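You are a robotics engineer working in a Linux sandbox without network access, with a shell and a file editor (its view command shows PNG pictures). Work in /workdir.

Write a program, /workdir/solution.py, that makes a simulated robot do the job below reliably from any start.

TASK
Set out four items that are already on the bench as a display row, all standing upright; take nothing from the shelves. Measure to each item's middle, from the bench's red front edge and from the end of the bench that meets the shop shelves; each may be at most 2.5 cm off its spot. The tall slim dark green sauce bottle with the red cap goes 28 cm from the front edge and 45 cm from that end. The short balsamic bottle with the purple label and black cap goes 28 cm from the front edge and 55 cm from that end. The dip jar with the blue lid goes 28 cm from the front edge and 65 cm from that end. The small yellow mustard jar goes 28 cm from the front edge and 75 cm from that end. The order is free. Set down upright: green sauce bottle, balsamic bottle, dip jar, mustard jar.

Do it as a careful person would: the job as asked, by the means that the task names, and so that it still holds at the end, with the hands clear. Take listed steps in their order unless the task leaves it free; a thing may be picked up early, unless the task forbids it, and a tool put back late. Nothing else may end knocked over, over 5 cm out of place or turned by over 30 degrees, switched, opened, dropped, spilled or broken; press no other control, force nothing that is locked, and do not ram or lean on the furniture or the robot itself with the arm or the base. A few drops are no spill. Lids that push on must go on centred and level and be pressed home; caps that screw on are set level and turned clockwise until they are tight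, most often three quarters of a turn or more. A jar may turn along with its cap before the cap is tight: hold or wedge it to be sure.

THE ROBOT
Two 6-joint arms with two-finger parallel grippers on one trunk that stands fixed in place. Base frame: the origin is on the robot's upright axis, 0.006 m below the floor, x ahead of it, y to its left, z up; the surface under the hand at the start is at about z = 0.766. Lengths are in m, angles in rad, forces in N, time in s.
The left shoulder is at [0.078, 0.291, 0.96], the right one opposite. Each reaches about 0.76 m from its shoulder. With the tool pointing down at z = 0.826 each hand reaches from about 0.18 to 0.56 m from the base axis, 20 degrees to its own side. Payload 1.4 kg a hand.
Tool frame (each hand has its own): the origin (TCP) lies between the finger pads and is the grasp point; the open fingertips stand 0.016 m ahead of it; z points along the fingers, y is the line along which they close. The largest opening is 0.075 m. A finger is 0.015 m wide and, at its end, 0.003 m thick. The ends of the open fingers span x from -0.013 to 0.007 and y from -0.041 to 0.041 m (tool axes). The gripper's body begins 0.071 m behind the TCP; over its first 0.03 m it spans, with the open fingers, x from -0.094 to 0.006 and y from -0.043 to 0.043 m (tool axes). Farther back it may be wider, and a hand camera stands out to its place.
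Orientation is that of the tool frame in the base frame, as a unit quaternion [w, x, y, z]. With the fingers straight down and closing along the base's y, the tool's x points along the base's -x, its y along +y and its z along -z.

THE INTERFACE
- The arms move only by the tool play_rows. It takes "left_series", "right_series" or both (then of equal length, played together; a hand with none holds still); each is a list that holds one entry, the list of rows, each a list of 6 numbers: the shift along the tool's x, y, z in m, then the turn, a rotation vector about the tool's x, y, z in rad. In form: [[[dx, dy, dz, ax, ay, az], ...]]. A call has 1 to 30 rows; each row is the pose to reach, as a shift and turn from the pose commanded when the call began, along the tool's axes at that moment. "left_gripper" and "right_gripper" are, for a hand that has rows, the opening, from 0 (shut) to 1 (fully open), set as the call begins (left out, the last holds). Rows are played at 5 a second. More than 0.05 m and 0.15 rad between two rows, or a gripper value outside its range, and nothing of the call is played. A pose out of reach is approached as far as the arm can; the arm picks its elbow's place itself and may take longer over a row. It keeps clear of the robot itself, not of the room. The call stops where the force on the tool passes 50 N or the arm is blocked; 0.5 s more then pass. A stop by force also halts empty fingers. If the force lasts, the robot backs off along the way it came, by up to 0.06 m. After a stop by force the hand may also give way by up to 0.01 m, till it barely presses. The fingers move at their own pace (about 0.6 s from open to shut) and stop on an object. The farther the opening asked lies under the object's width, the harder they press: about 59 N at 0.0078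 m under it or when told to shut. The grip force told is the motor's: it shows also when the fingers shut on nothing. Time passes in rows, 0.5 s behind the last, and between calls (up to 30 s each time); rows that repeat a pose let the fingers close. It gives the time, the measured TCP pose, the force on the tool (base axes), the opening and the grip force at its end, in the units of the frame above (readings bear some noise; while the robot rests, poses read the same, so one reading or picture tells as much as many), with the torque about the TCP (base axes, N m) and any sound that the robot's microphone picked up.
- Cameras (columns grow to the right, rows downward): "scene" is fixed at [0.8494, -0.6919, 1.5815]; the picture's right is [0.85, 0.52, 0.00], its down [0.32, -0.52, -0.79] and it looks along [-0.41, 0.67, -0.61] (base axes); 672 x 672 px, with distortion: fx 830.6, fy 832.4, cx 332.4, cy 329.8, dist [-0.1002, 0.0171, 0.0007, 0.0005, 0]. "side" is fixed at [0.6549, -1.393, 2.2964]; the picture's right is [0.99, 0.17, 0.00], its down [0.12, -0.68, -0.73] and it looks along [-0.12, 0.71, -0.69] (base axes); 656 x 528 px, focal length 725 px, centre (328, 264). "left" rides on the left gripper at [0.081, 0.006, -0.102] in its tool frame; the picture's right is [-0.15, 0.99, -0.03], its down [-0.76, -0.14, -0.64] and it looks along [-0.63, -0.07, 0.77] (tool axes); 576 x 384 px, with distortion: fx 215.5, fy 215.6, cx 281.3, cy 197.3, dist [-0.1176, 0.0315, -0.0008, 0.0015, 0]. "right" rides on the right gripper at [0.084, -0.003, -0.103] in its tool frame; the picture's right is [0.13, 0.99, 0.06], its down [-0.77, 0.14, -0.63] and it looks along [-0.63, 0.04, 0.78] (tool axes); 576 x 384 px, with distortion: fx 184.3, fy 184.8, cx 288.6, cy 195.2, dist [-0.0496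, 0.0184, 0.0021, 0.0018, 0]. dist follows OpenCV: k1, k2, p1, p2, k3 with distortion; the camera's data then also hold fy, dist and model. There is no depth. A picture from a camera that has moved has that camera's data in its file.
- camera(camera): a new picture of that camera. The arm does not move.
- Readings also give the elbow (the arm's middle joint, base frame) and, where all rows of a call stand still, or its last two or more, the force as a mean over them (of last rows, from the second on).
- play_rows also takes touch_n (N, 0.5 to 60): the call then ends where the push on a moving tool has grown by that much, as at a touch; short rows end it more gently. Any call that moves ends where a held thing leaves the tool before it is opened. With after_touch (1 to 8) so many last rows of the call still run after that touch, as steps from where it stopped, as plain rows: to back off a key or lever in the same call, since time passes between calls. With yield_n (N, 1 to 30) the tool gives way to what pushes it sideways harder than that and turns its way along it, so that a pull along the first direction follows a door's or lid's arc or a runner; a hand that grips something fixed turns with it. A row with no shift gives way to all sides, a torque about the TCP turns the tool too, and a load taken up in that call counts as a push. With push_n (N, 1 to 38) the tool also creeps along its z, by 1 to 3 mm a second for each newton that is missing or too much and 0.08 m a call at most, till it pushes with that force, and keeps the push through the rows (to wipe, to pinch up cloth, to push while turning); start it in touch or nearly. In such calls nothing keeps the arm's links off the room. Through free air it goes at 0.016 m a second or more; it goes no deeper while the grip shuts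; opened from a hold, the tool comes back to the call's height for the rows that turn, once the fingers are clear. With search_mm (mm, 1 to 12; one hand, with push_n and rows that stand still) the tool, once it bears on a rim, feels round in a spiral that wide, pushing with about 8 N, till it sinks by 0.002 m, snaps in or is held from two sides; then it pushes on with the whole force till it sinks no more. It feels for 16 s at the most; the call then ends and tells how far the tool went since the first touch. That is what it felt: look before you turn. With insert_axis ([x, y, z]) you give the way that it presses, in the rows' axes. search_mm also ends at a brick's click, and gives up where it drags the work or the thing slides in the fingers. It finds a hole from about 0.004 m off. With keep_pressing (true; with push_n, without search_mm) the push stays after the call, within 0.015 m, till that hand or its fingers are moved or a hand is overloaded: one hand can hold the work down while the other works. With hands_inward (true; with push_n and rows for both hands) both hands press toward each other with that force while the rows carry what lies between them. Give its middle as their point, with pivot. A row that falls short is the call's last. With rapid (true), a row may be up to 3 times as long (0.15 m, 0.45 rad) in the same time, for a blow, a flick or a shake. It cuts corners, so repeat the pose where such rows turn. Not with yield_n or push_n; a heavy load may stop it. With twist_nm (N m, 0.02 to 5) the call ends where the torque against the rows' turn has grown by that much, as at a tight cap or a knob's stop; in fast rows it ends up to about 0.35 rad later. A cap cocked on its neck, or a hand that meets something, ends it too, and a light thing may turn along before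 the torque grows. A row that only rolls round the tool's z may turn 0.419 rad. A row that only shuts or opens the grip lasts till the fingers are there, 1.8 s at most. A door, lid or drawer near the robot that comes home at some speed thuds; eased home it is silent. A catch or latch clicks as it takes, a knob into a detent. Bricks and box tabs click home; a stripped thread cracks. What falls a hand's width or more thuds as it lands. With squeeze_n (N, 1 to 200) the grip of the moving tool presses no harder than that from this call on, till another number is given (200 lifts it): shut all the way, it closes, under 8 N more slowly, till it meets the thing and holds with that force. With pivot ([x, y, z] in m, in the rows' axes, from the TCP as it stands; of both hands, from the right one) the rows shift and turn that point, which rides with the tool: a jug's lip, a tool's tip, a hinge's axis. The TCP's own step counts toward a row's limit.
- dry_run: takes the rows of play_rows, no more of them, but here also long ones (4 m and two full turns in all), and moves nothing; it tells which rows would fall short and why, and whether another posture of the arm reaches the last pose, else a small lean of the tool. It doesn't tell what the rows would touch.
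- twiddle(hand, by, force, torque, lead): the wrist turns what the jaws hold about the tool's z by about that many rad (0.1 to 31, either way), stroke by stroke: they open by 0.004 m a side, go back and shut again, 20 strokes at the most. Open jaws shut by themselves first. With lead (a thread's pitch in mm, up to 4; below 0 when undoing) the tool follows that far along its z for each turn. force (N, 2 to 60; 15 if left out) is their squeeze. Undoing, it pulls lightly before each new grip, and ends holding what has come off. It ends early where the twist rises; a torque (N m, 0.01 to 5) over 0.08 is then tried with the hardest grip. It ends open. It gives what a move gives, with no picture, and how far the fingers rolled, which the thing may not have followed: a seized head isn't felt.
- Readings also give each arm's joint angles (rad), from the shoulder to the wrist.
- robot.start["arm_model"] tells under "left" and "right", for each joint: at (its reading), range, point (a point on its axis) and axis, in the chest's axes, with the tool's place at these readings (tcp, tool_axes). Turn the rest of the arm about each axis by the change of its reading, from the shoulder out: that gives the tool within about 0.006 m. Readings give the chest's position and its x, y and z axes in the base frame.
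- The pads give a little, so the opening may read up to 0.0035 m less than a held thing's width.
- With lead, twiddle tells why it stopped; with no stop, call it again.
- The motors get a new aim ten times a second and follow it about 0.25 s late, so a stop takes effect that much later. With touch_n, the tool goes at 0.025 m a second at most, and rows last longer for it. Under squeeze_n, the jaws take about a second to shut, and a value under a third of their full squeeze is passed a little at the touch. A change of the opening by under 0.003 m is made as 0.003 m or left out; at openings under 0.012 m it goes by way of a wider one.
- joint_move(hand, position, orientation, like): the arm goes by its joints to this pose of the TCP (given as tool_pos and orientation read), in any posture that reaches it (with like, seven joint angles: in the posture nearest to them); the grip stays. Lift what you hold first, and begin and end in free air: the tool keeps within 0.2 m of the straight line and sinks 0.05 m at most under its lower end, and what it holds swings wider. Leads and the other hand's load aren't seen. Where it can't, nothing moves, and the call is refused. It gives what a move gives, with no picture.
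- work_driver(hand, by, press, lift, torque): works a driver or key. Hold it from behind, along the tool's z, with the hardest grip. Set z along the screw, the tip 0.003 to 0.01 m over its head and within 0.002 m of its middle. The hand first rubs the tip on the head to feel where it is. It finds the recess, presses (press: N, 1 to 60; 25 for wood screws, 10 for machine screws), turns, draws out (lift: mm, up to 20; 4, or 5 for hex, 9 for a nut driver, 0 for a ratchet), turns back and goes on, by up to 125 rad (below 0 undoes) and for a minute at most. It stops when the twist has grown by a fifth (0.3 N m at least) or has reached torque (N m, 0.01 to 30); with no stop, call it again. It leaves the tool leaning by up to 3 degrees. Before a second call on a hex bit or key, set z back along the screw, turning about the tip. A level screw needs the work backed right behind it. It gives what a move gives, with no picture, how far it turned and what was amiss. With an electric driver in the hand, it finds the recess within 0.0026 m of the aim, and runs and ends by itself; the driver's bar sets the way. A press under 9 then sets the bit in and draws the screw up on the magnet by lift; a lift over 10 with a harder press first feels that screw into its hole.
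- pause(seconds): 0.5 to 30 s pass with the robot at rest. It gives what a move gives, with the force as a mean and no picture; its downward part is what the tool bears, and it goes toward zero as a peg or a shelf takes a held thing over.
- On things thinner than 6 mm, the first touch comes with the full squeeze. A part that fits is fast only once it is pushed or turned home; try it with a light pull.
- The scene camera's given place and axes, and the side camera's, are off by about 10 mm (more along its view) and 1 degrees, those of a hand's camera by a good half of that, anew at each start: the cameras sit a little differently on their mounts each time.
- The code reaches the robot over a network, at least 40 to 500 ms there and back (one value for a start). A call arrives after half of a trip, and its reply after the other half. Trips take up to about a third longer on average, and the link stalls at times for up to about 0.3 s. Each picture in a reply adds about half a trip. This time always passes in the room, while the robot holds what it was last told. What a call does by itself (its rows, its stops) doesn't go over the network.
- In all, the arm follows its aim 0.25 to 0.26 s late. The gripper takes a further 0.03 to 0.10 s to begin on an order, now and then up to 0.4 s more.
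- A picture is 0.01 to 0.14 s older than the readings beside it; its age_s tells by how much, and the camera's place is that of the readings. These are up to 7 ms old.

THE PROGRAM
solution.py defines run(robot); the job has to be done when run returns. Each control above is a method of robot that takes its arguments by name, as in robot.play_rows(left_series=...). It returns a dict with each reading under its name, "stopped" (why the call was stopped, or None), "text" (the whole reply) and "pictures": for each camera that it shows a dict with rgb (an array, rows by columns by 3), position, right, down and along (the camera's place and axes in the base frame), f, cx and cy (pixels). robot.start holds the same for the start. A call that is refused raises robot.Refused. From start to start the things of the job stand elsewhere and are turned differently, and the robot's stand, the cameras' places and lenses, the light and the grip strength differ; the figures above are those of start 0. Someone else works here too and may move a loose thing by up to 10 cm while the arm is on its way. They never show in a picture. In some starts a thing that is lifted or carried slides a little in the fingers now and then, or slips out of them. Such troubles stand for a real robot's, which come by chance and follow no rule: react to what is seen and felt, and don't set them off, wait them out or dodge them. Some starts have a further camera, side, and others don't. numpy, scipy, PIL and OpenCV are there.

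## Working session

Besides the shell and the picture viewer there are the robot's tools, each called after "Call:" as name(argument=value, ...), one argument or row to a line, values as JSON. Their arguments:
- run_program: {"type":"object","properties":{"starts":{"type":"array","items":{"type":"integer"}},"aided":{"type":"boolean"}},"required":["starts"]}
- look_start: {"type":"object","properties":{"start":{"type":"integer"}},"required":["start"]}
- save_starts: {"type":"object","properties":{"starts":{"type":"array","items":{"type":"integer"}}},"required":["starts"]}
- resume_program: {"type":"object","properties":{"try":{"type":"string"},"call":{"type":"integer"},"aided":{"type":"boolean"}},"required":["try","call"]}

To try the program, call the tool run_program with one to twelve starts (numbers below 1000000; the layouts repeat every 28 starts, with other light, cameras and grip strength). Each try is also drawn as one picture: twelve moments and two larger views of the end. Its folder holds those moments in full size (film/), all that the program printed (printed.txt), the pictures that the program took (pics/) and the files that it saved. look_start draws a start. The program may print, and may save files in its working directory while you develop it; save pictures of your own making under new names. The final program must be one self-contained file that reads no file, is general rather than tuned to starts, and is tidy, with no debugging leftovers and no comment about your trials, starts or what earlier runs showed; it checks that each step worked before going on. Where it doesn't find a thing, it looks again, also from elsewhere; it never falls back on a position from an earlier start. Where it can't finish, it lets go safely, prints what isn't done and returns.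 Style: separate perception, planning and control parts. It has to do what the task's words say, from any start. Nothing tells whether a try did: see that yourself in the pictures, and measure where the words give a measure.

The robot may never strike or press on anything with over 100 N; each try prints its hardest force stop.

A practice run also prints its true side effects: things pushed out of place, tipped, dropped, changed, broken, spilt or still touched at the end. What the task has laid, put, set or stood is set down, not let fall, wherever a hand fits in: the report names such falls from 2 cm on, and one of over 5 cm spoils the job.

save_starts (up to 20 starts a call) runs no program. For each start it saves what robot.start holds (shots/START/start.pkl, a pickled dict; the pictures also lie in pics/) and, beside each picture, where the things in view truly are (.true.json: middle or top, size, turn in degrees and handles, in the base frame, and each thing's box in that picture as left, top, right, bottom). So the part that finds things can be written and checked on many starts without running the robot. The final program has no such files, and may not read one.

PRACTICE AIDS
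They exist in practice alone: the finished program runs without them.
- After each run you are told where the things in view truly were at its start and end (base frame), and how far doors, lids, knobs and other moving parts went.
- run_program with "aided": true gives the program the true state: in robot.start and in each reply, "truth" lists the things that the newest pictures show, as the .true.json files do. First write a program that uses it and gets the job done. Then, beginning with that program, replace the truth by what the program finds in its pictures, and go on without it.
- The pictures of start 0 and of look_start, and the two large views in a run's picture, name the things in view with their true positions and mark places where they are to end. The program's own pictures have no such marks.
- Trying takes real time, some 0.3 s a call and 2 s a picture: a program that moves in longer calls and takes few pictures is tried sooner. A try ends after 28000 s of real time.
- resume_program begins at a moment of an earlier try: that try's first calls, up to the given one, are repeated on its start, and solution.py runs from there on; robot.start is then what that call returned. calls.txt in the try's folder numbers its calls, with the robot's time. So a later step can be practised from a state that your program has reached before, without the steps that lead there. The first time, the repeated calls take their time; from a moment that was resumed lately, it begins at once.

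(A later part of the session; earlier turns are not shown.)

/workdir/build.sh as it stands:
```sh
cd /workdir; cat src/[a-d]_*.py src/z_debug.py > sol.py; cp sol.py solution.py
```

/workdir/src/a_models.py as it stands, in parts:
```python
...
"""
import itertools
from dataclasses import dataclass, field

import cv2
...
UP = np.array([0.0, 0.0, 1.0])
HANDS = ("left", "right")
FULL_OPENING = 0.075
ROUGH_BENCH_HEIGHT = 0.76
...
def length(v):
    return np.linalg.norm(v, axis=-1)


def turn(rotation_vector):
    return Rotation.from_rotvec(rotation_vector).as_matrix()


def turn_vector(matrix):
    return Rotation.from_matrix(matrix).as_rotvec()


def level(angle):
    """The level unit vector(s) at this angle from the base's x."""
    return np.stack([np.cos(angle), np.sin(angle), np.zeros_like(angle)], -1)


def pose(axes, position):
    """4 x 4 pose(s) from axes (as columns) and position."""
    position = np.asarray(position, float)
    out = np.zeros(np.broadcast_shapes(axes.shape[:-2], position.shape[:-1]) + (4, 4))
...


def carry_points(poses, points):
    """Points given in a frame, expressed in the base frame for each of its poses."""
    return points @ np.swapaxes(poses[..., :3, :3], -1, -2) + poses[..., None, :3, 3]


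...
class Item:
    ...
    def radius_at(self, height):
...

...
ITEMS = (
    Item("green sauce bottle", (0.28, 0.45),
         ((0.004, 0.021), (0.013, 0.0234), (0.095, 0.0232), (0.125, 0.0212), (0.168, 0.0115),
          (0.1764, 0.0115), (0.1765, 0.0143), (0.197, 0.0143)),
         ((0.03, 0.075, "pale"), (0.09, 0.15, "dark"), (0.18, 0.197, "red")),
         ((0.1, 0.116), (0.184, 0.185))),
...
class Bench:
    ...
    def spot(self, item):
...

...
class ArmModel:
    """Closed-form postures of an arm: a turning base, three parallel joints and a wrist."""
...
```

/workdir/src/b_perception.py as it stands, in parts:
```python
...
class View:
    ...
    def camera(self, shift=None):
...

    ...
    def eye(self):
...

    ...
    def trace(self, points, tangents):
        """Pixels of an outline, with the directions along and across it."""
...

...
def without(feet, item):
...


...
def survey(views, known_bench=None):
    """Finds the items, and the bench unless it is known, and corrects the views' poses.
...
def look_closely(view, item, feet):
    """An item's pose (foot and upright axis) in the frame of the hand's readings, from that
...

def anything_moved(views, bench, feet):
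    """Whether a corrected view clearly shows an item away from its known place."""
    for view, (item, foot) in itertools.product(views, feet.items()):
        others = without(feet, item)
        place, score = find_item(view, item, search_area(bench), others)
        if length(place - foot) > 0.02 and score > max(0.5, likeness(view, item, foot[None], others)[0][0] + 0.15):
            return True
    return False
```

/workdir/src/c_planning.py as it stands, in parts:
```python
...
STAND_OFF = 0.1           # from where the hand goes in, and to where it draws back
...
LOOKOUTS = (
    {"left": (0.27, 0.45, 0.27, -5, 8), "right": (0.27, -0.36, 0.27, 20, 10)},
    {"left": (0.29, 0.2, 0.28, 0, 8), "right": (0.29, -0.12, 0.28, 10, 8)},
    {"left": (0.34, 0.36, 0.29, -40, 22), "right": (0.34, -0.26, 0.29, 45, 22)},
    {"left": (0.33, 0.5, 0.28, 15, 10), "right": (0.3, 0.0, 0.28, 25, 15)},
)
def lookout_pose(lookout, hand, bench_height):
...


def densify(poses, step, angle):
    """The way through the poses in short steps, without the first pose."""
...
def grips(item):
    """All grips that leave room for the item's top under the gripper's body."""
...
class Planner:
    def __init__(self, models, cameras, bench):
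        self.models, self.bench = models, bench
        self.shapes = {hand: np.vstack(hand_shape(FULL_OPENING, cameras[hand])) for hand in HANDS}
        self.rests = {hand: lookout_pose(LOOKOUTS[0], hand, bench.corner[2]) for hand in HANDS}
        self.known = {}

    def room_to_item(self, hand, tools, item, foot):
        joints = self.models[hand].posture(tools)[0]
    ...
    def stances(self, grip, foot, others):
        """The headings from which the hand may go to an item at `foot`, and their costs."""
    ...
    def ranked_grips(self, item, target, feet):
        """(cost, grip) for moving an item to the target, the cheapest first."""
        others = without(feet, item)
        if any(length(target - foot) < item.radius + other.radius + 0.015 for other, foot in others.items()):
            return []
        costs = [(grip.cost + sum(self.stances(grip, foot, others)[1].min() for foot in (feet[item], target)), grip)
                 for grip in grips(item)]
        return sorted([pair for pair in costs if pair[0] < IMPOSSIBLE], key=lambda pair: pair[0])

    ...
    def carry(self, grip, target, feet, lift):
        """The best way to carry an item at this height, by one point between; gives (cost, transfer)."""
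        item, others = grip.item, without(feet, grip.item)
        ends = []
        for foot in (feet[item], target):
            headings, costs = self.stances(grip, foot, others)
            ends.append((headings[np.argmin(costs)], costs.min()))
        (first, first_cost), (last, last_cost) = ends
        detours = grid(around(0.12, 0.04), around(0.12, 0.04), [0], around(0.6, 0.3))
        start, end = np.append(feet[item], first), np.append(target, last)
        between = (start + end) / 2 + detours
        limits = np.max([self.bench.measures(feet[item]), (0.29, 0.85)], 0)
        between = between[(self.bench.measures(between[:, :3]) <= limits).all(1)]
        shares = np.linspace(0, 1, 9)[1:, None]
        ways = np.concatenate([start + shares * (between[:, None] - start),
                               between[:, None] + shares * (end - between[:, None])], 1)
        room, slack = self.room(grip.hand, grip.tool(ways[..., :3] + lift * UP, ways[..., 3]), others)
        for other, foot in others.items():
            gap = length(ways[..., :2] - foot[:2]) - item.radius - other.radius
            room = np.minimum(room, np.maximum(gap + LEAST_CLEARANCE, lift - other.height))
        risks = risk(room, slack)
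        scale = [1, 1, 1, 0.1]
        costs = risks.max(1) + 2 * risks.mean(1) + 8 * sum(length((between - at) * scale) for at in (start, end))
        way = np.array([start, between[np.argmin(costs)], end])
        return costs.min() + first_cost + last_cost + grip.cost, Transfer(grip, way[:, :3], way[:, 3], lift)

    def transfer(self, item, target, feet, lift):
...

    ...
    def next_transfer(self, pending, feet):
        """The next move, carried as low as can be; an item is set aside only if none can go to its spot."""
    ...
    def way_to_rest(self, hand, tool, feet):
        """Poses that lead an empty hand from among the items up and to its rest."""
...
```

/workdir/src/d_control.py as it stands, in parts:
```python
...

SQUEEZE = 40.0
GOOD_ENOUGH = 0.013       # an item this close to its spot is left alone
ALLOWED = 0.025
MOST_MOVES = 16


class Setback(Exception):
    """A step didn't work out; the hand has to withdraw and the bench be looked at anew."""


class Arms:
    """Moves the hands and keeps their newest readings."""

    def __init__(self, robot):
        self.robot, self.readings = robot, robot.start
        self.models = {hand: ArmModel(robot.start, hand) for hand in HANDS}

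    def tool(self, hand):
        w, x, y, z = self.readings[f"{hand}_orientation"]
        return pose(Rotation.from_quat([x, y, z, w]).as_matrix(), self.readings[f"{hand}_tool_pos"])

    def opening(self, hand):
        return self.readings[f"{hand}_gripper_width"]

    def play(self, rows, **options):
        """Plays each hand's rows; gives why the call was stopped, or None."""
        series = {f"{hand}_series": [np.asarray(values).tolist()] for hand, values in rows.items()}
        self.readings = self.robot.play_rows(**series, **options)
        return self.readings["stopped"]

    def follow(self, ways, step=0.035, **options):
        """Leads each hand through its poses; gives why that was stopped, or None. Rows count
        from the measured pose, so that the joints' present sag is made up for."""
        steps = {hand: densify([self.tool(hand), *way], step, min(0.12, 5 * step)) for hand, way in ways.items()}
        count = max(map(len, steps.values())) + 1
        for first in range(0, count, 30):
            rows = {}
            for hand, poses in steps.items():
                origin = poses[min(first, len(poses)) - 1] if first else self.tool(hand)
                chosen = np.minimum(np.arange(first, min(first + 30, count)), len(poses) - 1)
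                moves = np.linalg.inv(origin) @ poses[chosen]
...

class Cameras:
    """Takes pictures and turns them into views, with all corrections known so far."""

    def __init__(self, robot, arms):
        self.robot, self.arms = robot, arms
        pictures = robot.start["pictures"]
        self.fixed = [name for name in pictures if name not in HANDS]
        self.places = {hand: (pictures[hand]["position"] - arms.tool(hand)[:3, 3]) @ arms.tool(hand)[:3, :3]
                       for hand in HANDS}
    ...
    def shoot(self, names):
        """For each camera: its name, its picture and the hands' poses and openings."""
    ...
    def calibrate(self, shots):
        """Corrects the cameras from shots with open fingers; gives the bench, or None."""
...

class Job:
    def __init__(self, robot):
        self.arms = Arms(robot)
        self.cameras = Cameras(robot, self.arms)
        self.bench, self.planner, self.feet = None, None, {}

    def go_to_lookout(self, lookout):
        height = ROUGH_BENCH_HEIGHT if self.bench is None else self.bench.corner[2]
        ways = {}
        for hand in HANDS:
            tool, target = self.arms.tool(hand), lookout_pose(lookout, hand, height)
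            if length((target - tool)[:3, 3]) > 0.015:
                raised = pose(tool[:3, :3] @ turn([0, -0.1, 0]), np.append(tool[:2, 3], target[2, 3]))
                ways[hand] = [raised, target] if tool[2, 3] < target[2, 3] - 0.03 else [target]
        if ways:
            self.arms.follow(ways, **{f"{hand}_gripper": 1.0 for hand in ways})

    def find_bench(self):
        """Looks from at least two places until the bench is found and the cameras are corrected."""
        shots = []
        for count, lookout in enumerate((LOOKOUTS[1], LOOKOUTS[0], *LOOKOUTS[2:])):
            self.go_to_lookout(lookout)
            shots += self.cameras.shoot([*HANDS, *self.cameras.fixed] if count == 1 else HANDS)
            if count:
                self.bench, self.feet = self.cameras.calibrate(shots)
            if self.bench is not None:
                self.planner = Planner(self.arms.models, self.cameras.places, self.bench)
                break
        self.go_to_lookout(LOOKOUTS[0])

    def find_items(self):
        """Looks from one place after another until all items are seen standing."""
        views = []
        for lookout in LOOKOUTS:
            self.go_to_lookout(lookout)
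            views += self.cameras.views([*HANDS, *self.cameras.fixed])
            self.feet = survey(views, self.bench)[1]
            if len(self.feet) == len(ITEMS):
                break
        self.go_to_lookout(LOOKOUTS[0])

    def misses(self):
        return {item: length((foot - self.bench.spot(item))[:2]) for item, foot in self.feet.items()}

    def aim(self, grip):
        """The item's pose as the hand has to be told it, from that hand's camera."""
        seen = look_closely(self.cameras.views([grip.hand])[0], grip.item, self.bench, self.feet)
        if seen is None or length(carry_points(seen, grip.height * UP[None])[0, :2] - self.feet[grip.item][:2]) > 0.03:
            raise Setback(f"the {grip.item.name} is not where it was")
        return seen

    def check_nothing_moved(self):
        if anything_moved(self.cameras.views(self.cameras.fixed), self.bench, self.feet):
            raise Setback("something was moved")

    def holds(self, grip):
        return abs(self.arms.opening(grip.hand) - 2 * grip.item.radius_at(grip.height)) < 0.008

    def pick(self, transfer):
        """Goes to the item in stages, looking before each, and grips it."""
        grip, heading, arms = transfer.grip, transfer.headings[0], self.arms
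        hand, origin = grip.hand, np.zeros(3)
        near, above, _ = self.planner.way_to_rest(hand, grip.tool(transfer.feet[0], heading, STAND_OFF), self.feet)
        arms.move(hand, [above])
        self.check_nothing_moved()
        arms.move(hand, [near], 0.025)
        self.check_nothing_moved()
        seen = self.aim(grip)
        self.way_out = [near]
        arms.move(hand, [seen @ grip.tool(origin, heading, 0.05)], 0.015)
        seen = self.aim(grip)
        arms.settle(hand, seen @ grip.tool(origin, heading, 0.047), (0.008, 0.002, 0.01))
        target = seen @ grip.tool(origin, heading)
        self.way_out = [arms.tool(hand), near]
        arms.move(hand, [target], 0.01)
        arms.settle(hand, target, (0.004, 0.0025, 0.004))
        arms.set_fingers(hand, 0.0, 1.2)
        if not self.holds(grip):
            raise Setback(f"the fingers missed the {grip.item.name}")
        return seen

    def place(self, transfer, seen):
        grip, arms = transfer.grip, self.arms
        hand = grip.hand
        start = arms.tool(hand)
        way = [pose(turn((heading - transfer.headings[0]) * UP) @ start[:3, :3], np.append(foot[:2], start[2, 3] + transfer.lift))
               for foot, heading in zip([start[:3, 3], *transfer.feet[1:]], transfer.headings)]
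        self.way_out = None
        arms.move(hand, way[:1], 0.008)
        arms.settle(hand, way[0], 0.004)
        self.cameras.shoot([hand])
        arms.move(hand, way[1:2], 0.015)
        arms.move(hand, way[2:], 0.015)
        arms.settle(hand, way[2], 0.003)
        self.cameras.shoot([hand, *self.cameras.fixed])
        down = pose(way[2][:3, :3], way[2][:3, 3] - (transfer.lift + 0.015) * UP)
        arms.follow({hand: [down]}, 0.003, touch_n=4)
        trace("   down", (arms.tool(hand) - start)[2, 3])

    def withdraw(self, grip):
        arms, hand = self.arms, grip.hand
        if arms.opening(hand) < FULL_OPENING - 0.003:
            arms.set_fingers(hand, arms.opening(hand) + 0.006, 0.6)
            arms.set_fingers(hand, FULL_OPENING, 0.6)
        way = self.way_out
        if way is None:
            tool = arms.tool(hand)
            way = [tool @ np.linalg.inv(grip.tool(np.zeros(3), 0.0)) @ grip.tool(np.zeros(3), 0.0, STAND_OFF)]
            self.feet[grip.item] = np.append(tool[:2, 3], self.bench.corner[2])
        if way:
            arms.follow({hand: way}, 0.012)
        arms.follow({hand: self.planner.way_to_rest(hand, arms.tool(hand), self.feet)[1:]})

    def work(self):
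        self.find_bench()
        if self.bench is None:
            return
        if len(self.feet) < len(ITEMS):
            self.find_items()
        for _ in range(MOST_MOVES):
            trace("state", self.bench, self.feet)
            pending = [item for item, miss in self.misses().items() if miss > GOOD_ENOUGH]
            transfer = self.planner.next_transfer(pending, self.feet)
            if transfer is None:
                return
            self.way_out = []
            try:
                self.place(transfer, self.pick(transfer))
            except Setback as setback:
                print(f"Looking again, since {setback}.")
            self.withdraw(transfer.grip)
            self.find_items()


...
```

View /workdir/pics/a.png

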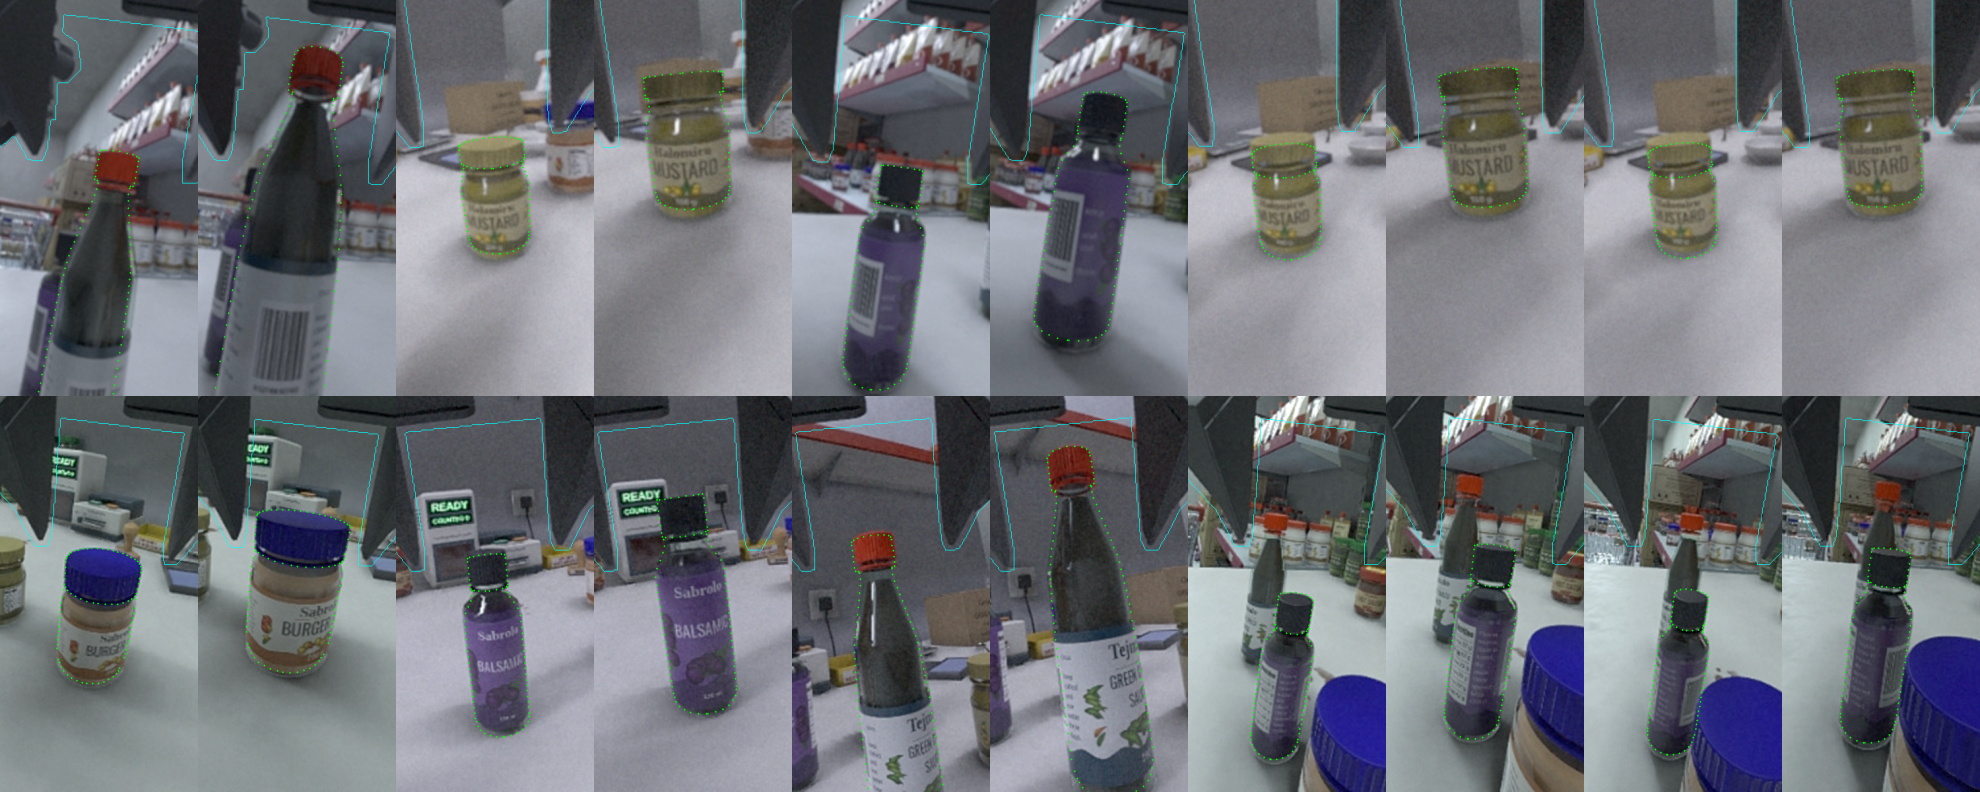

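```bash
cd /workdir && python - <<'EOF'
p='src/d_control.py'; s=open(p).read()
a=s.index('SQUEEZE = '); b=s.index('class Cameras')
s=s[:a]+'''SQUEEZE = 40.0
LOAD_SAG = 0.012          # about how far a loaded hand stays under its aim
NEAT, GOOD_ENOUGH, ALLOWED = 0.012, 0.018, 0.025     # distances from the spot
MOST_ATTEMPTS = 6         # for each item


class Setback(Exception):
    """A step didn't work out; the hand has to withdraw and the bench be looked at anew."""


class Arms:
    """Moves the hands. Keeps their newest readings and their aims, the poses last commanded."""

    def __init__(self, robot):
        self.robot, self.readings = robot, robot.start
        self.models = {hand: ArmModel(robot.start, hand) for hand in HANDS}
        self.aims = {hand: self.tool(hand) for hand in HANDS}

    def tool(self, hand):
        w, x, y, z = self.readings[f"{hand}_orientation"]
        return pose(Rotation.from_quat([x, y, z, w]).as_matrix(), self.readings[f"{hand}_tool_pos"])

    def opening(self, hand):
        return self.readings[f"{hand}_gripper_width"]

    def play(self, steps, **options):
        """Plays each hand's poses as the rows of one call; gives why it fell short, or None."""
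        for hand, poses in steps.items():
            moves = np.linalg.inv(self.aims[hand]) @ poses
            options[f"{hand}_series"] = [np.hstack([moves[:, :3, 3], turn_vector(moves[:, :3, :3])]).tolist()]
        try:
            self.readings = self.robot.play_rows(**options)
        except self.robot.Refused as refusal:
            return f"refused: {refusal}"
        stopped = self.readings["stopped"] or ("out of reach" if "out of reach" in self.readings["text"] else None)
        for hand, poses in steps.items():
            self.aims[hand] = self.tool(hand) if stopped else poses[-1]
        return stopped

    def follow(self, ways, step=0.035, **options):
        """Leads each hand through its poses, by `step` a row; gives why that fell short, or None."""
        steps = {hand: densify([self.aims[hand], *way], step, min(0.12, 5 * step)) for hand, way in ways.items()}
        rows = np.arange(max(map(len, steps.values())) + 1)
        for first in rows[::30]:
            stopped = self.play({hand: poses.take(rows[first:first + 30], 0, mode="clip")
                                 for hand, poses in steps.items()}, **options)
            if stopped:
                return stopped
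        return None

    def move(self, hand, way, step=0.035):
        stopped = self.follow({hand: way}, step)
        trace("   moved", hand, "left over", (way[-1] - self.tool(hand))[:3, 3] * 1000, np.degrees(turn_vector(way[-1][:3, :3] @ self.tool(hand)[:3, :3].T)))
        if stopped:
            raise Setback(f"the {hand} hand fell short ({stopped})")

    def settle(self, hand, target, tolerance):
        """Takes out what the soft joints left of the way to the target; the tolerance is in tool axes."""
        for _ in range(3):
            if (np.abs((target - self.tool(hand))[:3, 3] @ target[:3, :3]) < tolerance).all():
                return
            self.aims[hand] = self.tool(hand)
            self.move(hand, [target], 0.01)

    def lower_until_borne(self, hand):
        """Lowers the aim step by step until the hand no longer follows. The first step only takes up the joints' play."""
        for count in range(40):
            height = self.tool(hand)[2, 3]
            self.follow({hand: [raised(self.aims[hand], -0.007 if count else -0.013)]}, 0.004)
            if count and height - self.tool(hand)[2, 3] < 0.0025:
                return

    def set_fingers(self, hand, opening, seconds):
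        self.play({hand: np.array([self.aims[hand]] * round(5 * seconds))}, squeeze_n=SQUEEZE,
                  **{f"{hand}_gripper": float(np.clip(opening / FULL_OPENING, 0, 1))})


'''+s[b:]
a=s.index('class Job')
s=s[:a]+'''class Job:
    def __init__(self, robot):
        self.arms = Arms(robot)
        self.cameras = Cameras(robot, self.arms)
        self.bench, self.planner, self.feet = None, None, {}
        self.attempts = dict.fromkeys(ITEMS, 0)

    def go_to_lookout(self, lookout):
        height = ROUGH_BENCH_HEIGHT if self.bench is None else self.bench.corner[2]
        ways = {}
        for hand, aim in self.arms.aims.items():
            target = lookout_pose(lookout, hand, height)
            if not np.allclose(aim, target):
                above = pose(aim[:3, :3] @ turn([0, -0.1, 0]), np.append(aim[:2, 3], target[2, 3]))
                ways[hand] = [above, target] if aim[2, 3] < target[2, 3] - 0.03 else [target]
        if ways:
            self.arms.follow(ways, **{f"{hand}_gripper": 1.0 for hand in ways})

    def find_bench(self):
        """Looks from at least two places until the bench is found and the cameras are corrected."""
        shots = []
        for count, lookout in enumerate((LOOKOUTS[1], LOOKOUTS[0], *LOOKOUTS[2:])):
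            self.go_to_lookout(lookout)
            shots += self.cameras.shoot([*HANDS, *self.cameras.fixed] if count == 1 else HANDS)
            if count:
                self.bench, self.feet = self.cameras.calibrate(shots)
            if self.bench is not None:
                self.planner = Planner(self.arms.models, self.cameras.places, self.bench)
                break
        self.go_to_lookout(LOOKOUTS[0])

    def find_items(self):
        """Looks from one place after another until all items are seen standing."""
        views = []
        for lookout in LOOKOUTS:
            self.go_to_lookout(lookout)
            views += self.cameras.views([*HANDS, *self.cameras.fixed])
            self.feet = survey(views, self.bench)[1]
            if len(self.feet) == len(ITEMS):
                break
        self.go_to_lookout(LOOKOUTS[0])

    def misses(self):
        return {item: length((foot - self.bench.spot(item))[:2]) for item, foot in self.feet.items()}

    def pending(self):
        return [item for item, miss in self.misses().items() if self.attempts[item] < MOST_ATTEMPTS
                and miss > (NEAT if self.attempts[item] < 2 else GOOD_ENOUGH)]

    def sight(self, grip, heading):
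        """The item's pose as the hand has to be told it, from that hand's camera. Of its tilt
        only the part that matters to the fingers is kept."""
        seen = look_closely(self.cameras.views([grip.hand])[0], grip.item, self.feet)
        if seen is not None:
            point, ahead = carry_points(seen, grip.height * UP[None])[0], level(heading)
            if length((point - self.feet[grip.item])[:2]) < 0.035:
                tilt = turn(ahead * (turn_vector(seen[:3, :3]) @ ahead))
                return pose(tilt, point - grip.height * tilt @ UP)
        raise Setback(f"the {grip.item.name} is not where it was")

    def check_nothing_moved(self, items):
        if anything_moved(self.cameras.views(self.cameras.fixed), self.bench, self.feet, items):
            raise Setback("something was moved")

    def check_hold(self, grip):
        if abs(self.arms.opening(grip.hand) - 2 * grip.item.radius_at(grip.height)) > 0.008:
            raise Setback(f"the fingers don't hold the {grip.item.name}")

    def pick(self, transfer):
        """Goes to the item in stages, looking before each, and grips it."""
        grip, heading, arms = transfer.grip, transfer.headings[0], self.arms
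        hand, origin = grip.hand, np.zeros(3)
        near, above, _ = self.planner.way_to_rest(hand, grip.tool(transfer.feet[0], heading, STAND_OFF), self.feet)
        arms.move(hand, [above])
        arms.settle(hand, above, 0.012)
        self.check_nothing_moved(self.feet)
        arms.move(hand, [near], 0.025)
        self.check_nothing_moved(self.feet)
        seen = self.sight(grip, heading)
        self.way_in = STAND_OFF / 2
        arms.move(hand, [seen @ grip.tool(origin, heading, STAND_OFF / 2)], 0.015)
        seen = self.sight(grip, heading)
        arms.settle(hand, seen @ grip.tool(origin, heading, STAND_OFF / 2 - 0.003), (0.008, 0.002, 0.01))
        target = seen @ grip.tool(origin, heading)
        self.way_in = STAND_OFF
        arms.move(hand, [target], 0.01)
        arms.settle(hand, target, (0.004, 0.0025, 0.004))
        arms.set_fingers(hand, 0.0, 1.2)
        self.check_hold(grip)

    def carry(self, transfer):
        """Lifts the gripped item clear of the bench and brings it over its new place."""
        grip, arms = transfer.grip, self.arms
        hand = grip.hand
        self.check_nothing_moved(without(self.feet, grip.item))
        places = pose(turn(transfer.headings[:, None] * UP), transfer.feet)
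        way = raised(places @ np.linalg.inv(places[0]) @ arms.aims[hand], transfer.lift + LOAD_SAG)
        wanted = arms.tool(hand)[2, 3] + transfer.lift - 0.004
        trace("   expect", (places[-1] @ np.linalg.inv(places[0]) @ arms.tool(hand))[:3, 3] * 1000)
        arms.move(hand, way[:1], 0.008)
        self.check_hold(grip)
        way = raised(way, np.clip(wanted - arms.tool(hand)[2, 3], 0, 0.015))
        try:
            arms.move(hand, way, 0.012)
        finally:
            self.feet[grip.item] = np.append(arms.tool(hand)[:2, 3], self.bench.corner[2])
        self.cameras.shoot([hand, "scene"])
        self.check_hold(grip)

    def let_go(self, hand):
        """Sets down what the fingers hold, if anything, and opens them gently."""
        arms = self.arms
        if 0.01 < arms.opening(hand) < FULL_OPENING - 0.003:
            arms.lower_until_borne(hand)
            arms.set_fingers(hand, arms.opening(hand) + 0.006, 0.6)
            arms.set_fingers(hand, FULL_OPENING, 0.6)

    def withdraw(self, grip):
        """Draws the hand back as far as it went in among the items, and takes it to its rest."""
        arms, hand, origin = self.arms, grip.hand, np.zeros(3)
        if self.way_in:
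            back = np.linalg.inv(grip.tool(origin, 0.0)) @ grip.tool(origin, 0.0, self.way_in)
            arms.follow({hand: [arms.aims[hand] @ back]}, 0.012)
        arms.follow({hand: self.planner.way_to_rest(hand, arms.aims[hand], self.feet)[1:]})

    def work(self):
        self.find_bench()
        if self.bench is None:
            return
        if len(self.feet) < len(ITEMS):
            self.find_items()
        trace("state", self.bench, self.feet)
        while transfer := self.planner.next_transfer(self.pending(), self.feet):
            self.attempts[transfer.grip.item] += 1
            self.way_in = 0.0
            try:
                self.pick(transfer)
                self.carry(transfer)
            except Setback as setback:
                print(f"Looking again, since {setback}.")
                self.planner.failures[transfer.grip] += 1
            self.let_go(transfer.grip.hand)
            self.withdraw(transfer.grip)
            self.find_items()
            trace("state", self.bench, self.feet)

    def report(self):
        if self.bench is None:
            print("Not done: the bench's corner wasn't found, so nothing was moved.")
            return
        misses = self.misses()
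        for item in ITEMS:
            if item not in misses:
                print(f"Not done: the {item.name} wasn't found standing on the bench.")
            else:
                print(f"{'Done' if misses[item] <= ALLOWED else 'Not done'}: the {item.name} "
                      f"stands {100 * misses[item]:.1f} cm from its spot.")


def run(robot):
    job = Job(robot)
    job.work()
    job.report()
'''
open(p,'w').write(s)

p='src/a_models.py'; s=open(p).read()
s=s.replace('''def carry_points(''','''def raised(poses, height):
    return pose(np.eye(3), height * UP) @ poses


def carry_points(''')
s=s.replace("import itertools\n","import itertools\nfrom collections import Counter\n").replace("import dataclass, field","import dataclass")
open(p,'w').write(s)

p='src/b_perception.py'; s=open(p).read()
s=s.replace('''def anything_moved(views, bench, feet):
    """Whether a corrected view clearly shows an item away from its known place."""
    for view, (item, foot) in itertools.product(views, feet.items()):
        others = without(feet, item)''','''def anything_moved(views, bench, feet, items):
    """Whether a corrected view clearly shows one of these items away from its known place."""
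    for view, item in itertools.product(views, items):
        foot, others = feet[item], without(feet, item)''')
open(p,'w').write(s)

p='src/c_planning.py'; s=open(p).read()
s=s.replace('''        self.known = {}

    def room_to_item''','''        self.known, self.failures = {}, Counter()

    def grip_cost(self, grip):
        """A grip that has failed more than once gives way to others."""
        return grip.cost + 6 * max(self.failures[grip] - 1, 0)

    def room_to_item''')
s=s.replace('''        costs = [(grip.cost + sum(self.stances(grip, foot, others)[1].min() for foot in (feet[item], target)), grip)
                 for grip in grips(item)]''','''        ends = (feet[item], target)
        costs = [(self.grip_cost(grip) + sum(self.stances(grip, foot, others)[1].min() for foot in ends), grip)
                 for grip in grips(item)]''')
s=s.replace("first_cost + last_cost + grip.cost,","first_cost + last_cost + self.grip_cost(grip),")
open(p,'w').write(s)
EOF
sh build.sh; python --version; python -c "import sol"
```

```text
Python 3.13.15
```

Call:
run_program(
  starts=[1,2,3,4,5,6],
  aided=true,
)

```text
start 1: the program ran to its end; ended at 205 s after 129 calls; force stops 0; side effects: none; picture: runs/007_start1/film.png
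truly, at the start (base frame, m): green chilli sauce bottle middle [0.364, 0.128, 0.858], turned 44.0 degrees; stocking bench top [0.758, -0.178, 0.761], turned -91.0 degrees; balsamic bottle middle [0.384, 0.198, 0.827], turned -3.0 degrees; burger dip jar middle [0.372, -0.194, 0.811], turned 14.0 degrees; mustard jar middle [0.409, -0.087, 0.802], turned 67.0 degrees; green chilli sauce cap middle [0.364, 0.128, 0.949], turned 44.0 degrees; balsamic cap middle [0.384, 0.198, 0.886], turned -3.0 degrees; burger dip lid middle [0.372, -0.194, 0.855], turned 14.0 degrees; mustard lid middle [0.409, -0.087, 0.841], turned 67.0 degrees; tasting dish middle [0.491, -0.376, 0.776], turned -70.0 degrees; rubber stamp middle [0.659, -0.128, 0.8], turned -130.0 degrees; ink pad middle [0.668, -0.254, 0.769], turned -92.0 degrees
truly, at the end (base frame, m): green chilli sauce bottle middle [0.511, 0.172, 0.858], turned 45.0 degrees; stocking bench top [0.758, -0.178, 0.761], turned -91.0 degrees; balsamic bottle middle [0.517, 0.084, 0.827], turned 9.0 degrees; burger dip jar middle [0.516, -0.029, 0.811], turned 55.0 degrees; mustard jar middle [0.519, -0.125, 0.802], turned 97.0 degrees; tasting dish middle [0.491, -0.376, 0.776], turned -70.0 degrees; green chilli sauce cap middle [0.511, 0.172, 0.949], turned 45.0 degrees; mustard lid middle [0.519, -0.125, 0.841], turned 97.0 degrees; tasting dish middle [0.606, -0.465, 0.776], turned -77.0 degrees; burger dip lid middle [0.516, -0.029, 0.855], turned 55.0 degrees; sponge middle [0.546, -0.61, 0.777]
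truly, parts that move: power switch slides from 0 (shut) to 10 (open) mm: 10 at the start, 10 to 10 on the way, 10 at the end; top drawer slides from 0 (shut) to 645 (open) mm: 0 at the start, 0 to 0 on the way, 0 at the end; print key slides from 0 (shut) to 3 (open) mm: -0 at the start, -0 to -0 on the way, -0 at the end; clear key slides from 0 (shut) to 3 (open) mm: -0 at the start, -0 to -0 on the way, -0 at the end; second drawer slides from 0 (shut) to 645 (open) mm: 0 at the start, 0 to 0 on the way, 0 at the end; label printer hood turns from 0 (shut) to 100 (open) degrees: -0 at the start, -0 to -0 on the way, -0 at the end; left stock cupboard door turns from 0 (shut) to 108 (open) degrees: 0 at the start, 0 to 0 on the way, 0 at the end
Done: the green sauce bottle stands 0.7 cm from its spot.
Done: the balsamic bottle stands 0.8 cm from its spot.
Done: the dip jar stands 0.5 cm from its spot.
Done: the mustard jar stands 0.7 cm from its spot.

start 2: the program ran to its end; ended at 215 s after 156 calls; force stops 0; side effects: none; picture: runs/007_start2/film.png
truly, at the start (base frame, m): green chilli sauce bottle middle [0.409, 0.105, 0.864], turned 54.0 degrees; balsamic bottle middle [0.377, 0.212, 0.834], turned -169.0 degrees; burger dip jar middle [0.336, -0.169, 0.817], turned 8.0 degrees; mustard jar middle [0.334, -0.047, 0.809], turned 45.0 degrees; burger dip lid middle [0.336, -0.169, 0.862], turned 8.0 degrees; green chilli sauce cap middle [0.409, 0.105, 0.955], turned 54.0 degrees; balsamic cap middle [0.377, 0.212, 0.893], turned -169.0 degrees; mustard lid middle [0.334, -0.047, 0.847], turned 45.0 degrees; rubber stamp middle [0.614, -0.141, 0.806], turned -41.0 degrees; tasting dish middle [0.481, -0.371, 0.782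], turned -67.0 degrees; ink pad middle [0.623, -0.273, 0.775], turned -118.0 degrees
truly, at the end (base frame, m): green chilli sauce bottle middle [0.498, 0.198, 0.864], turned 92.0 degrees; stocking bench top [0.728, -0.158, 0.767], turned -94.0 degrees; balsamic bottle middle [0.492, 0.106, 0.834], turned -174.0 degrees; burger dip jar middle [0.483, 0.004, 0.817], turned -1.0 degrees; mustard jar middle [0.488, -0.09, 0.809], turned 38.0 degrees; tasting dish middle [0.481, -0.371, 0.782], turned -67.0 degrees; green chilli sauce cap middle [0.498, 0.198, 0.955], turned 92.0 degrees; tasting dish middle [0.535, -0.466, 0.782], turned -66.0 degrees; mustard lid middle [0.488, -0.09, 0.847], turned 38.0 degrees; sponge middle [0.497, -0.58, 0.783]; ink pad middle [0.623, -0.273, 0.775], turned -118.0 degrees; balsamic cap middle [0.492, 0.106, 0.893], turned -174.0 degrees; teaspoon middle [0.616, -0.437, 0.774], turned -82.0 degrees
truly, parts that move: power switch slides from 0 (shut) to 10 (open) mm: 10 at the start, 10 to 10 on the way, 10 at the end; clear key slides from 0 (shut) to 3 (open) mm: -0 at the start, -0 to -0 on the way, -0 at the end; print key slides from 0 (shut) to 3 (open) mm: -0 at the start, -0 to -0 on the way, -0 at the end; top drawer slides from 0 (shut) to 645 (open) mm: 0 at the start, 0 to 0 on the way, 0 at the end; second drawer slides from 0 (shut) to 645 (open) mm: 0 at the start, 0 to 0 on the way, 0 at the end; label printer hood turns from 0 (shut) to 100 (open) degrees: -0 at the start, -0 to -0 on the way, -0 at the end; left stock cupboard door turns from 0 (shut) to 108 (open) degrees: 0 at the start, 0 to 0 on the way, 0 at the end
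Done: the green sauce bottle stands 1.1 cm from its spot.
Done: the balsamic bottle stands 0.6 cm from its spot.
Done: the dip jar stands 1.1 cm from its spot.
Done: the mustard jar stands 0.2 cm from its spot.

start 3: the program ran to its end; ended at 181 s after 124 calls; force stops 0; side effects: none; picture: runs/007_start3/film.png
truly, at the start (base frame, m): green chilli sauce bottle middle [0.349, 0.141, 0.849], turned -98.0 degrees; stocking bench top [0.723, -0.194, 0.752], turned -94.0 degrees; balsamic bottle middle [0.37, 0.271, 0.819], turned -116.0 degrees; burger dip jar middle [0.38, -0.189, 0.802], turned 42.0 degrees; mustard jar middle [0.385, -0.079, 0.794], turned -24.0 degrees; burger dip lid middle [0.38, -0.189, 0.847], turned 42.0 degrees; mustard lid middle [0.385, -0.079, 0.832], turned -24.0 degrees; balsamic cap middle [0.37, 0.271, 0.878], turned -116.0 degrees; green chilli sauce cap middle [0.349, 0.141, 0.94], turned -98.0 degrees; tasting dish middle [0.465, -0.364, 0.767], turned -43.0 degrees; rubber stamp middle [0.625, -0.085, 0.791], turned -104.0 degrees; ink pad middle [0.606, -0.269, 0.76], turned -101.0 degrees; tasting dish middle [0.477, -0.478, 0.767], turned -72.0 degrees
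truly, at the end (base frame, m): green chilli sauce bottle middle [0.497, 0.174, 0.849], turned -55.0 degrees; stocking bench top [0.723, -0.194, 0.752], turned -94.0 degrees; balsamic bottle middle [0.497, 0.08, 0.819], turned -148.0 degrees; burger dip jar middle [0.491, -0.033, 0.802], turned 75.0 degrees; mustard jar middle [0.477, -0.126, 0.794], turned -18.0 degrees; tasting dish middle [0.465, -0.364, 0.767], turned -43.0 degrees; tasting dish middle [0.477, -0.478, 0.767], turned -72.0 degrees; mustard lid middle [0.477, -0.126, 0.832], turned -18.0 degrees; green chilli sauce cap middle [0.497, 0.174, 0.94], turned -55.0 degrees; ink pad middle [0.606, -0.269, 0.76], turned -101.0 degrees; burger dip lid middle [0.491, -0.033, 0.847], turned 75.0 degrees; sponge middle [0.49, -0.614, 0.768]; teaspoon middle [0.589, -0.462, 0.759], turned -85.0 degrees; balsamic cap middle [0.497, 0.08, 0.878], turned -148.0 degrees
truly, parts that move: top drawer slides from 0 (shut) to 645 (open) mm: 0 at the start, 0 to 0 on the way, 0 at the end; second drawer slides from 0 (shut) to 645 (open) mm: 0 at the start, 0 to 0 on the way, 0 at the end; power switch slides from 0 (shut) to 10 (open) mm: 10 at the start, 10 to 10 on the way, 10 at the end; print key slides from 0 (shut) to 3 (open) mm: -0 at the start, -0 to -0 on the way, -0 at the end; clear key slides from 0 (shut) to 3 (open) mm: -0 at the start, -0 to -0 on the way, -0 at the end; left stock cupboard door turns from 0 (shut) to 108 (open) degrees: 0 at the start, 0 to 0 on the way, 0 at the end
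Done: the green sauce bottle stands 0.4 cm from its spot.
Done: the balsamic bottle stands 0.6 cm from its spot.
Done: the dip jar stands 0.8 cm from its spot.
Done: the mustard jar stands 0.5 cm from its spot.

start 4: the program ran to its end; ended at 187 s after 135 calls; force stops 0; side effects: none; picture: runs/007_start4/film.png
truly, at the start (base frame, m): green chilli sauce bottle middle [0.406, 0.038, 0.856], turned 166.0 degrees; stocking bench top [0.811, -0.135, 0.759], turned -88.0 degrees; balsamic bottle middle [0.415, 0.171, 0.825], turned 2.0 degrees; burger dip jar middle [0.486, -0.163, 0.809], turned -75.0 degrees; mustard jar middle [0.476, -0.071, 0.8], turned -161.0 degrees; green chilli sauce cap middle [0.406, 0.038, 0.947], turned 166.0 degrees; balsamic cap middle [0.415, 0.171, 0.884], turned 2.0 degrees; mustard lid middle [0.476, -0.071, 0.839], turned -161.0 degrees; burger dip lid middle [0.486, -0.163, 0.853], turned -75.0 degrees
truly, at the end (base frame, m): green chilli sauce bottle middle [0.547, 0.219, 0.856], turned -167.0 degrees; stocking bench top [0.811, -0.135, 0.759], turned -88.0 degrees; balsamic bottle middle [0.558, 0.113, 0.825], turned 1.0 degrees; burger dip jar middle [0.559, 0.014, 0.809], turned -121.0 degrees; mustard jar middle [0.563, -0.093, 0.8], turned -148.0 degrees; green chilli sauce cap middle [0.547, 0.219, 0.947], turned -167.0 degrees; tasting dish middle [0.556, -0.375, 0.774], turned -117.0 degrees; mustard lid middle [0.563, -0.093, 0.839], turned -148.0 degrees
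truly, parts that move: top drawer slides from 0 (shut) to 645 (open) mm: 0 at the start, 0 to 0 on the way, 0 at the end; power switch slides from 0 (shut) to 10 (open) mm: 10 at the start, 10 to 10 on the way, 10 at the end; second drawer slides from 0 (shut) to 645 (open) mm: 0 at the start, 0 to 0 on the way, 0 at the end; print key slides from 0 (shut) to 3 (open) mm: -0 at the start, -0 to -0 on the way, -0 at the end; clear key slides from 0 (shut) to 3 (open) mm: -0 at the start, -0 to -0 on the way, -0 at the end; check scale tare button slides from 0 (shut) to 2 (open) mm: -0 at the start, -0 to -0 on the way, -0 at the end; left stock cupboard door turns from 0 (shut) to 108 (open) degrees: 0 at the start, 0 to 0 on the way, 0 at the end; label printer hood turns from 0 (shut) to 100 (open) degrees: -0 at the start, -0 to -0 on the way, -0 at the end
Looking again, since something was moved.
Done: the green sauce bottle stands 1.1 cm from its spot.
Done: the balsamic bottle stands 0.2 cm from its spot.
Done: the dip jar stands 0.3 cm from its spot.
Done: the mustard jar stands 0.6 cm from its spot.

start 5: the program ran to its end; ended at 181 s after 124 calls; force stops 0; side effects: none; picture: runs/007_start5/film.png
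truly, at the start (base frame, m): green chilli sauce bottle middle [0.405, 0.11, 0.864], turned 130.0 degrees; stocking bench top [0.807, -0.136, 0.767], turned -89.0 degrees; balsamic bottle middle [0.398, 0.189, 0.834], turned 74.0 degrees; burger dip jar middle [0.459, -0.18, 0.817], turned 109.0 degrees; mustard jar middle [0.464, -0.038, 0.809], turned -148.0 degrees; burger dip lid middle [0.459, -0.18, 0.862], turned 109.0 degrees; mustard lid middle [0.464, -0.038, 0.847], turned -148.0 degrees; green chilli sauce cap middle [0.405, 0.11, 0.955], turned 130.0 degrees; balsamic cap middle [0.398, 0.189, 0.893], turned 74.0 degrees; tasting dish middle [0.578, -0.301, 0.782], turned -50.0 degrees; ink pad middle [0.707, -0.213, 0.775], turned -96.0 degrees
truly, at the end (base frame, m): green chilli sauce bottle middle [0.552, 0.208, 0.864], turned 106.0 degrees; stocking bench top [0.807, -0.136, 0.767], turned -89.0 degrees; balsamic bottle middle [0.549, 0.114, 0.834], turned 68.0 degrees; burger dip jar middle [0.55, 0.015, 0.817], turned 145.0 degrees; mustard jar middle [0.556, -0.085, 0.809], turned -146.0 degrees; green chilli sauce cap middle [0.552, 0.208, 0.955], turned 106.0 degrees; tasting dish middle [0.578, -0.301, 0.782], turned -50.0 degrees; mustard lid middle [0.556, -0.085, 0.847], turned -146.0 degrees; balsamic cap middle [0.549, 0.114, 0.893], turned 68.0 degrees
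truly, parts that move: power switch slides from 0 (shut) to 10 (open) mm: 10 at the start, 10 to 10 on the way, 10 at the end; top drawer slides from 0 (shut) to 645 (open) mm: 0 at the start, 0 to 0 on the way, 0 at the end; print key slides from 0 (shut) to 3 (open) mm: -0 at the start, -0 to -0 on the way, -0 at the end; clear key slides from 0 (shut) to 3 (open) mm: -0 at the start, -0 to -0 on the way, -0 at the end; left stock cupboard door turns from 0 (shut) to 108 (open) degrees: 0 at the start, 0 to 0 on the way, 0 at the end; second drawer slides from 0 (shut) to 645 (open) mm: 0 at the start, 0 to 0 on the way, 0 at the end
Done: the green sauce bottle stands 0.5 cm from its spot.
Done: the balsamic bottle stands 0.5 cm from its spot.
Done: the dip jar stands 0.6 cm from its spot.
Done: the mustard jar stands 0.3 cm from its spot.

start 6: the program ran to its end; ended at 232 s after 127 calls; force stops 0; side effects: none; picture: runs/007_start6/film.png
truly, at the start (base frame, m): green chilli sauce bottle middle [0.312, 0.052, 0.861], turned -151.0 degrees; stocking bench top [0.736, -0.143, 0.764], turned -91.0 degrees; balsamic bottle middle [0.316, 0.205, 0.83], turned -62.0 degrees; burger dip jar middle [0.354, -0.166, 0.814], turned -15.0 degrees; mustard jar middle [0.373, -0.009, 0.805], turned 167.0 degrees; green chilli sauce cap middle [0.312, 0.052, 0.952], turned -151.0 degrees; balsamic cap middle [0.316, 0.205, 0.889], turned -62.0 degrees; mustard lid middle [0.373, -0.009, 0.844], turned 167.0 degrees; burger dip lid middle [0.354, -0.166, 0.858], turned -15.0 degrees; tasting dish middle [0.51, -0.35, 0.779], turned -92.0 degrees; ink pad middle [0.61, -0.251, 0.772], turned -116.0 degrees; rubber stamp middle [0.659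, -0.073, 0.803], turned -88.0 degrees
truly, at the end (base frame, m): green chilli sauce bottle middle [0.491, 0.209, 0.861], turned -98.0 degrees; stocking bench top [0.736, -0.143, 0.764], turned -91.0 degrees; balsamic bottle middle [0.493, 0.117, 0.83], turned -24.0 degrees; burger dip jar middle [0.491, 0.009, 0.814], turned 7.0 degrees; mustard jar middle [0.493, -0.089, 0.805], turned -180.0 degrees; green chilli sauce cap middle [0.491, 0.209, 0.952], turned -98.0 degrees; tasting dish middle [0.51, -0.35, 0.779], turned -92.0 degrees; tasting dish middle [0.548, -0.449, 0.779], turned -48.0 degrees; mustard lid middle [0.493, -0.089, 0.844], turned -180.0 degrees; sponge middle [0.522, -0.573, 0.78]; balsamic cap middle [0.493, 0.117, 0.889], turned -24.0 degrees; ink pad middle [0.61, -0.251, 0.772], turned -116.0 degrees
truly, parts that move: top drawer slides from 0 (shut) to 645 (open) mm: 0 at the start, 0 to 0 on the way, 0 at the end; second drawer slides from 0 (shut) to 645 (open) mm: 0 at the start, 0 to 0 on the way, 0 at the end; power switch slides from 0 (shut) to 10 (open) mm: 10 at the start, 10 to 10 on the way, 10 at the end; print key slides from 0 (shut) to 3 (open) mm: -0 at the start, -0 to -0 on the way, -0 at the end; clear key slides from 0 (shut) to 3 (open) mm: -0 at the start, -0 to -0 on the way, -0 at the end; left stock cupboard door turns from 0 (shut) to 108 (open) degrees: 0 at the start, 0 to 0 on the way, 0 at the end; label printer hood turns from 0 (shut) to 100 (open) degrees: -0 at the start, -0 to -0 on the way, -0 at the end
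Done: the green sauce bottle stands 0.8 cm from its spot.
Done: the balsamic bottle stands 0.5 cm from its spot.
Done: the dip jar stands 0.5 cm from its spot.
Done: the mustard jar stands 0.4 cm from its spot.
```

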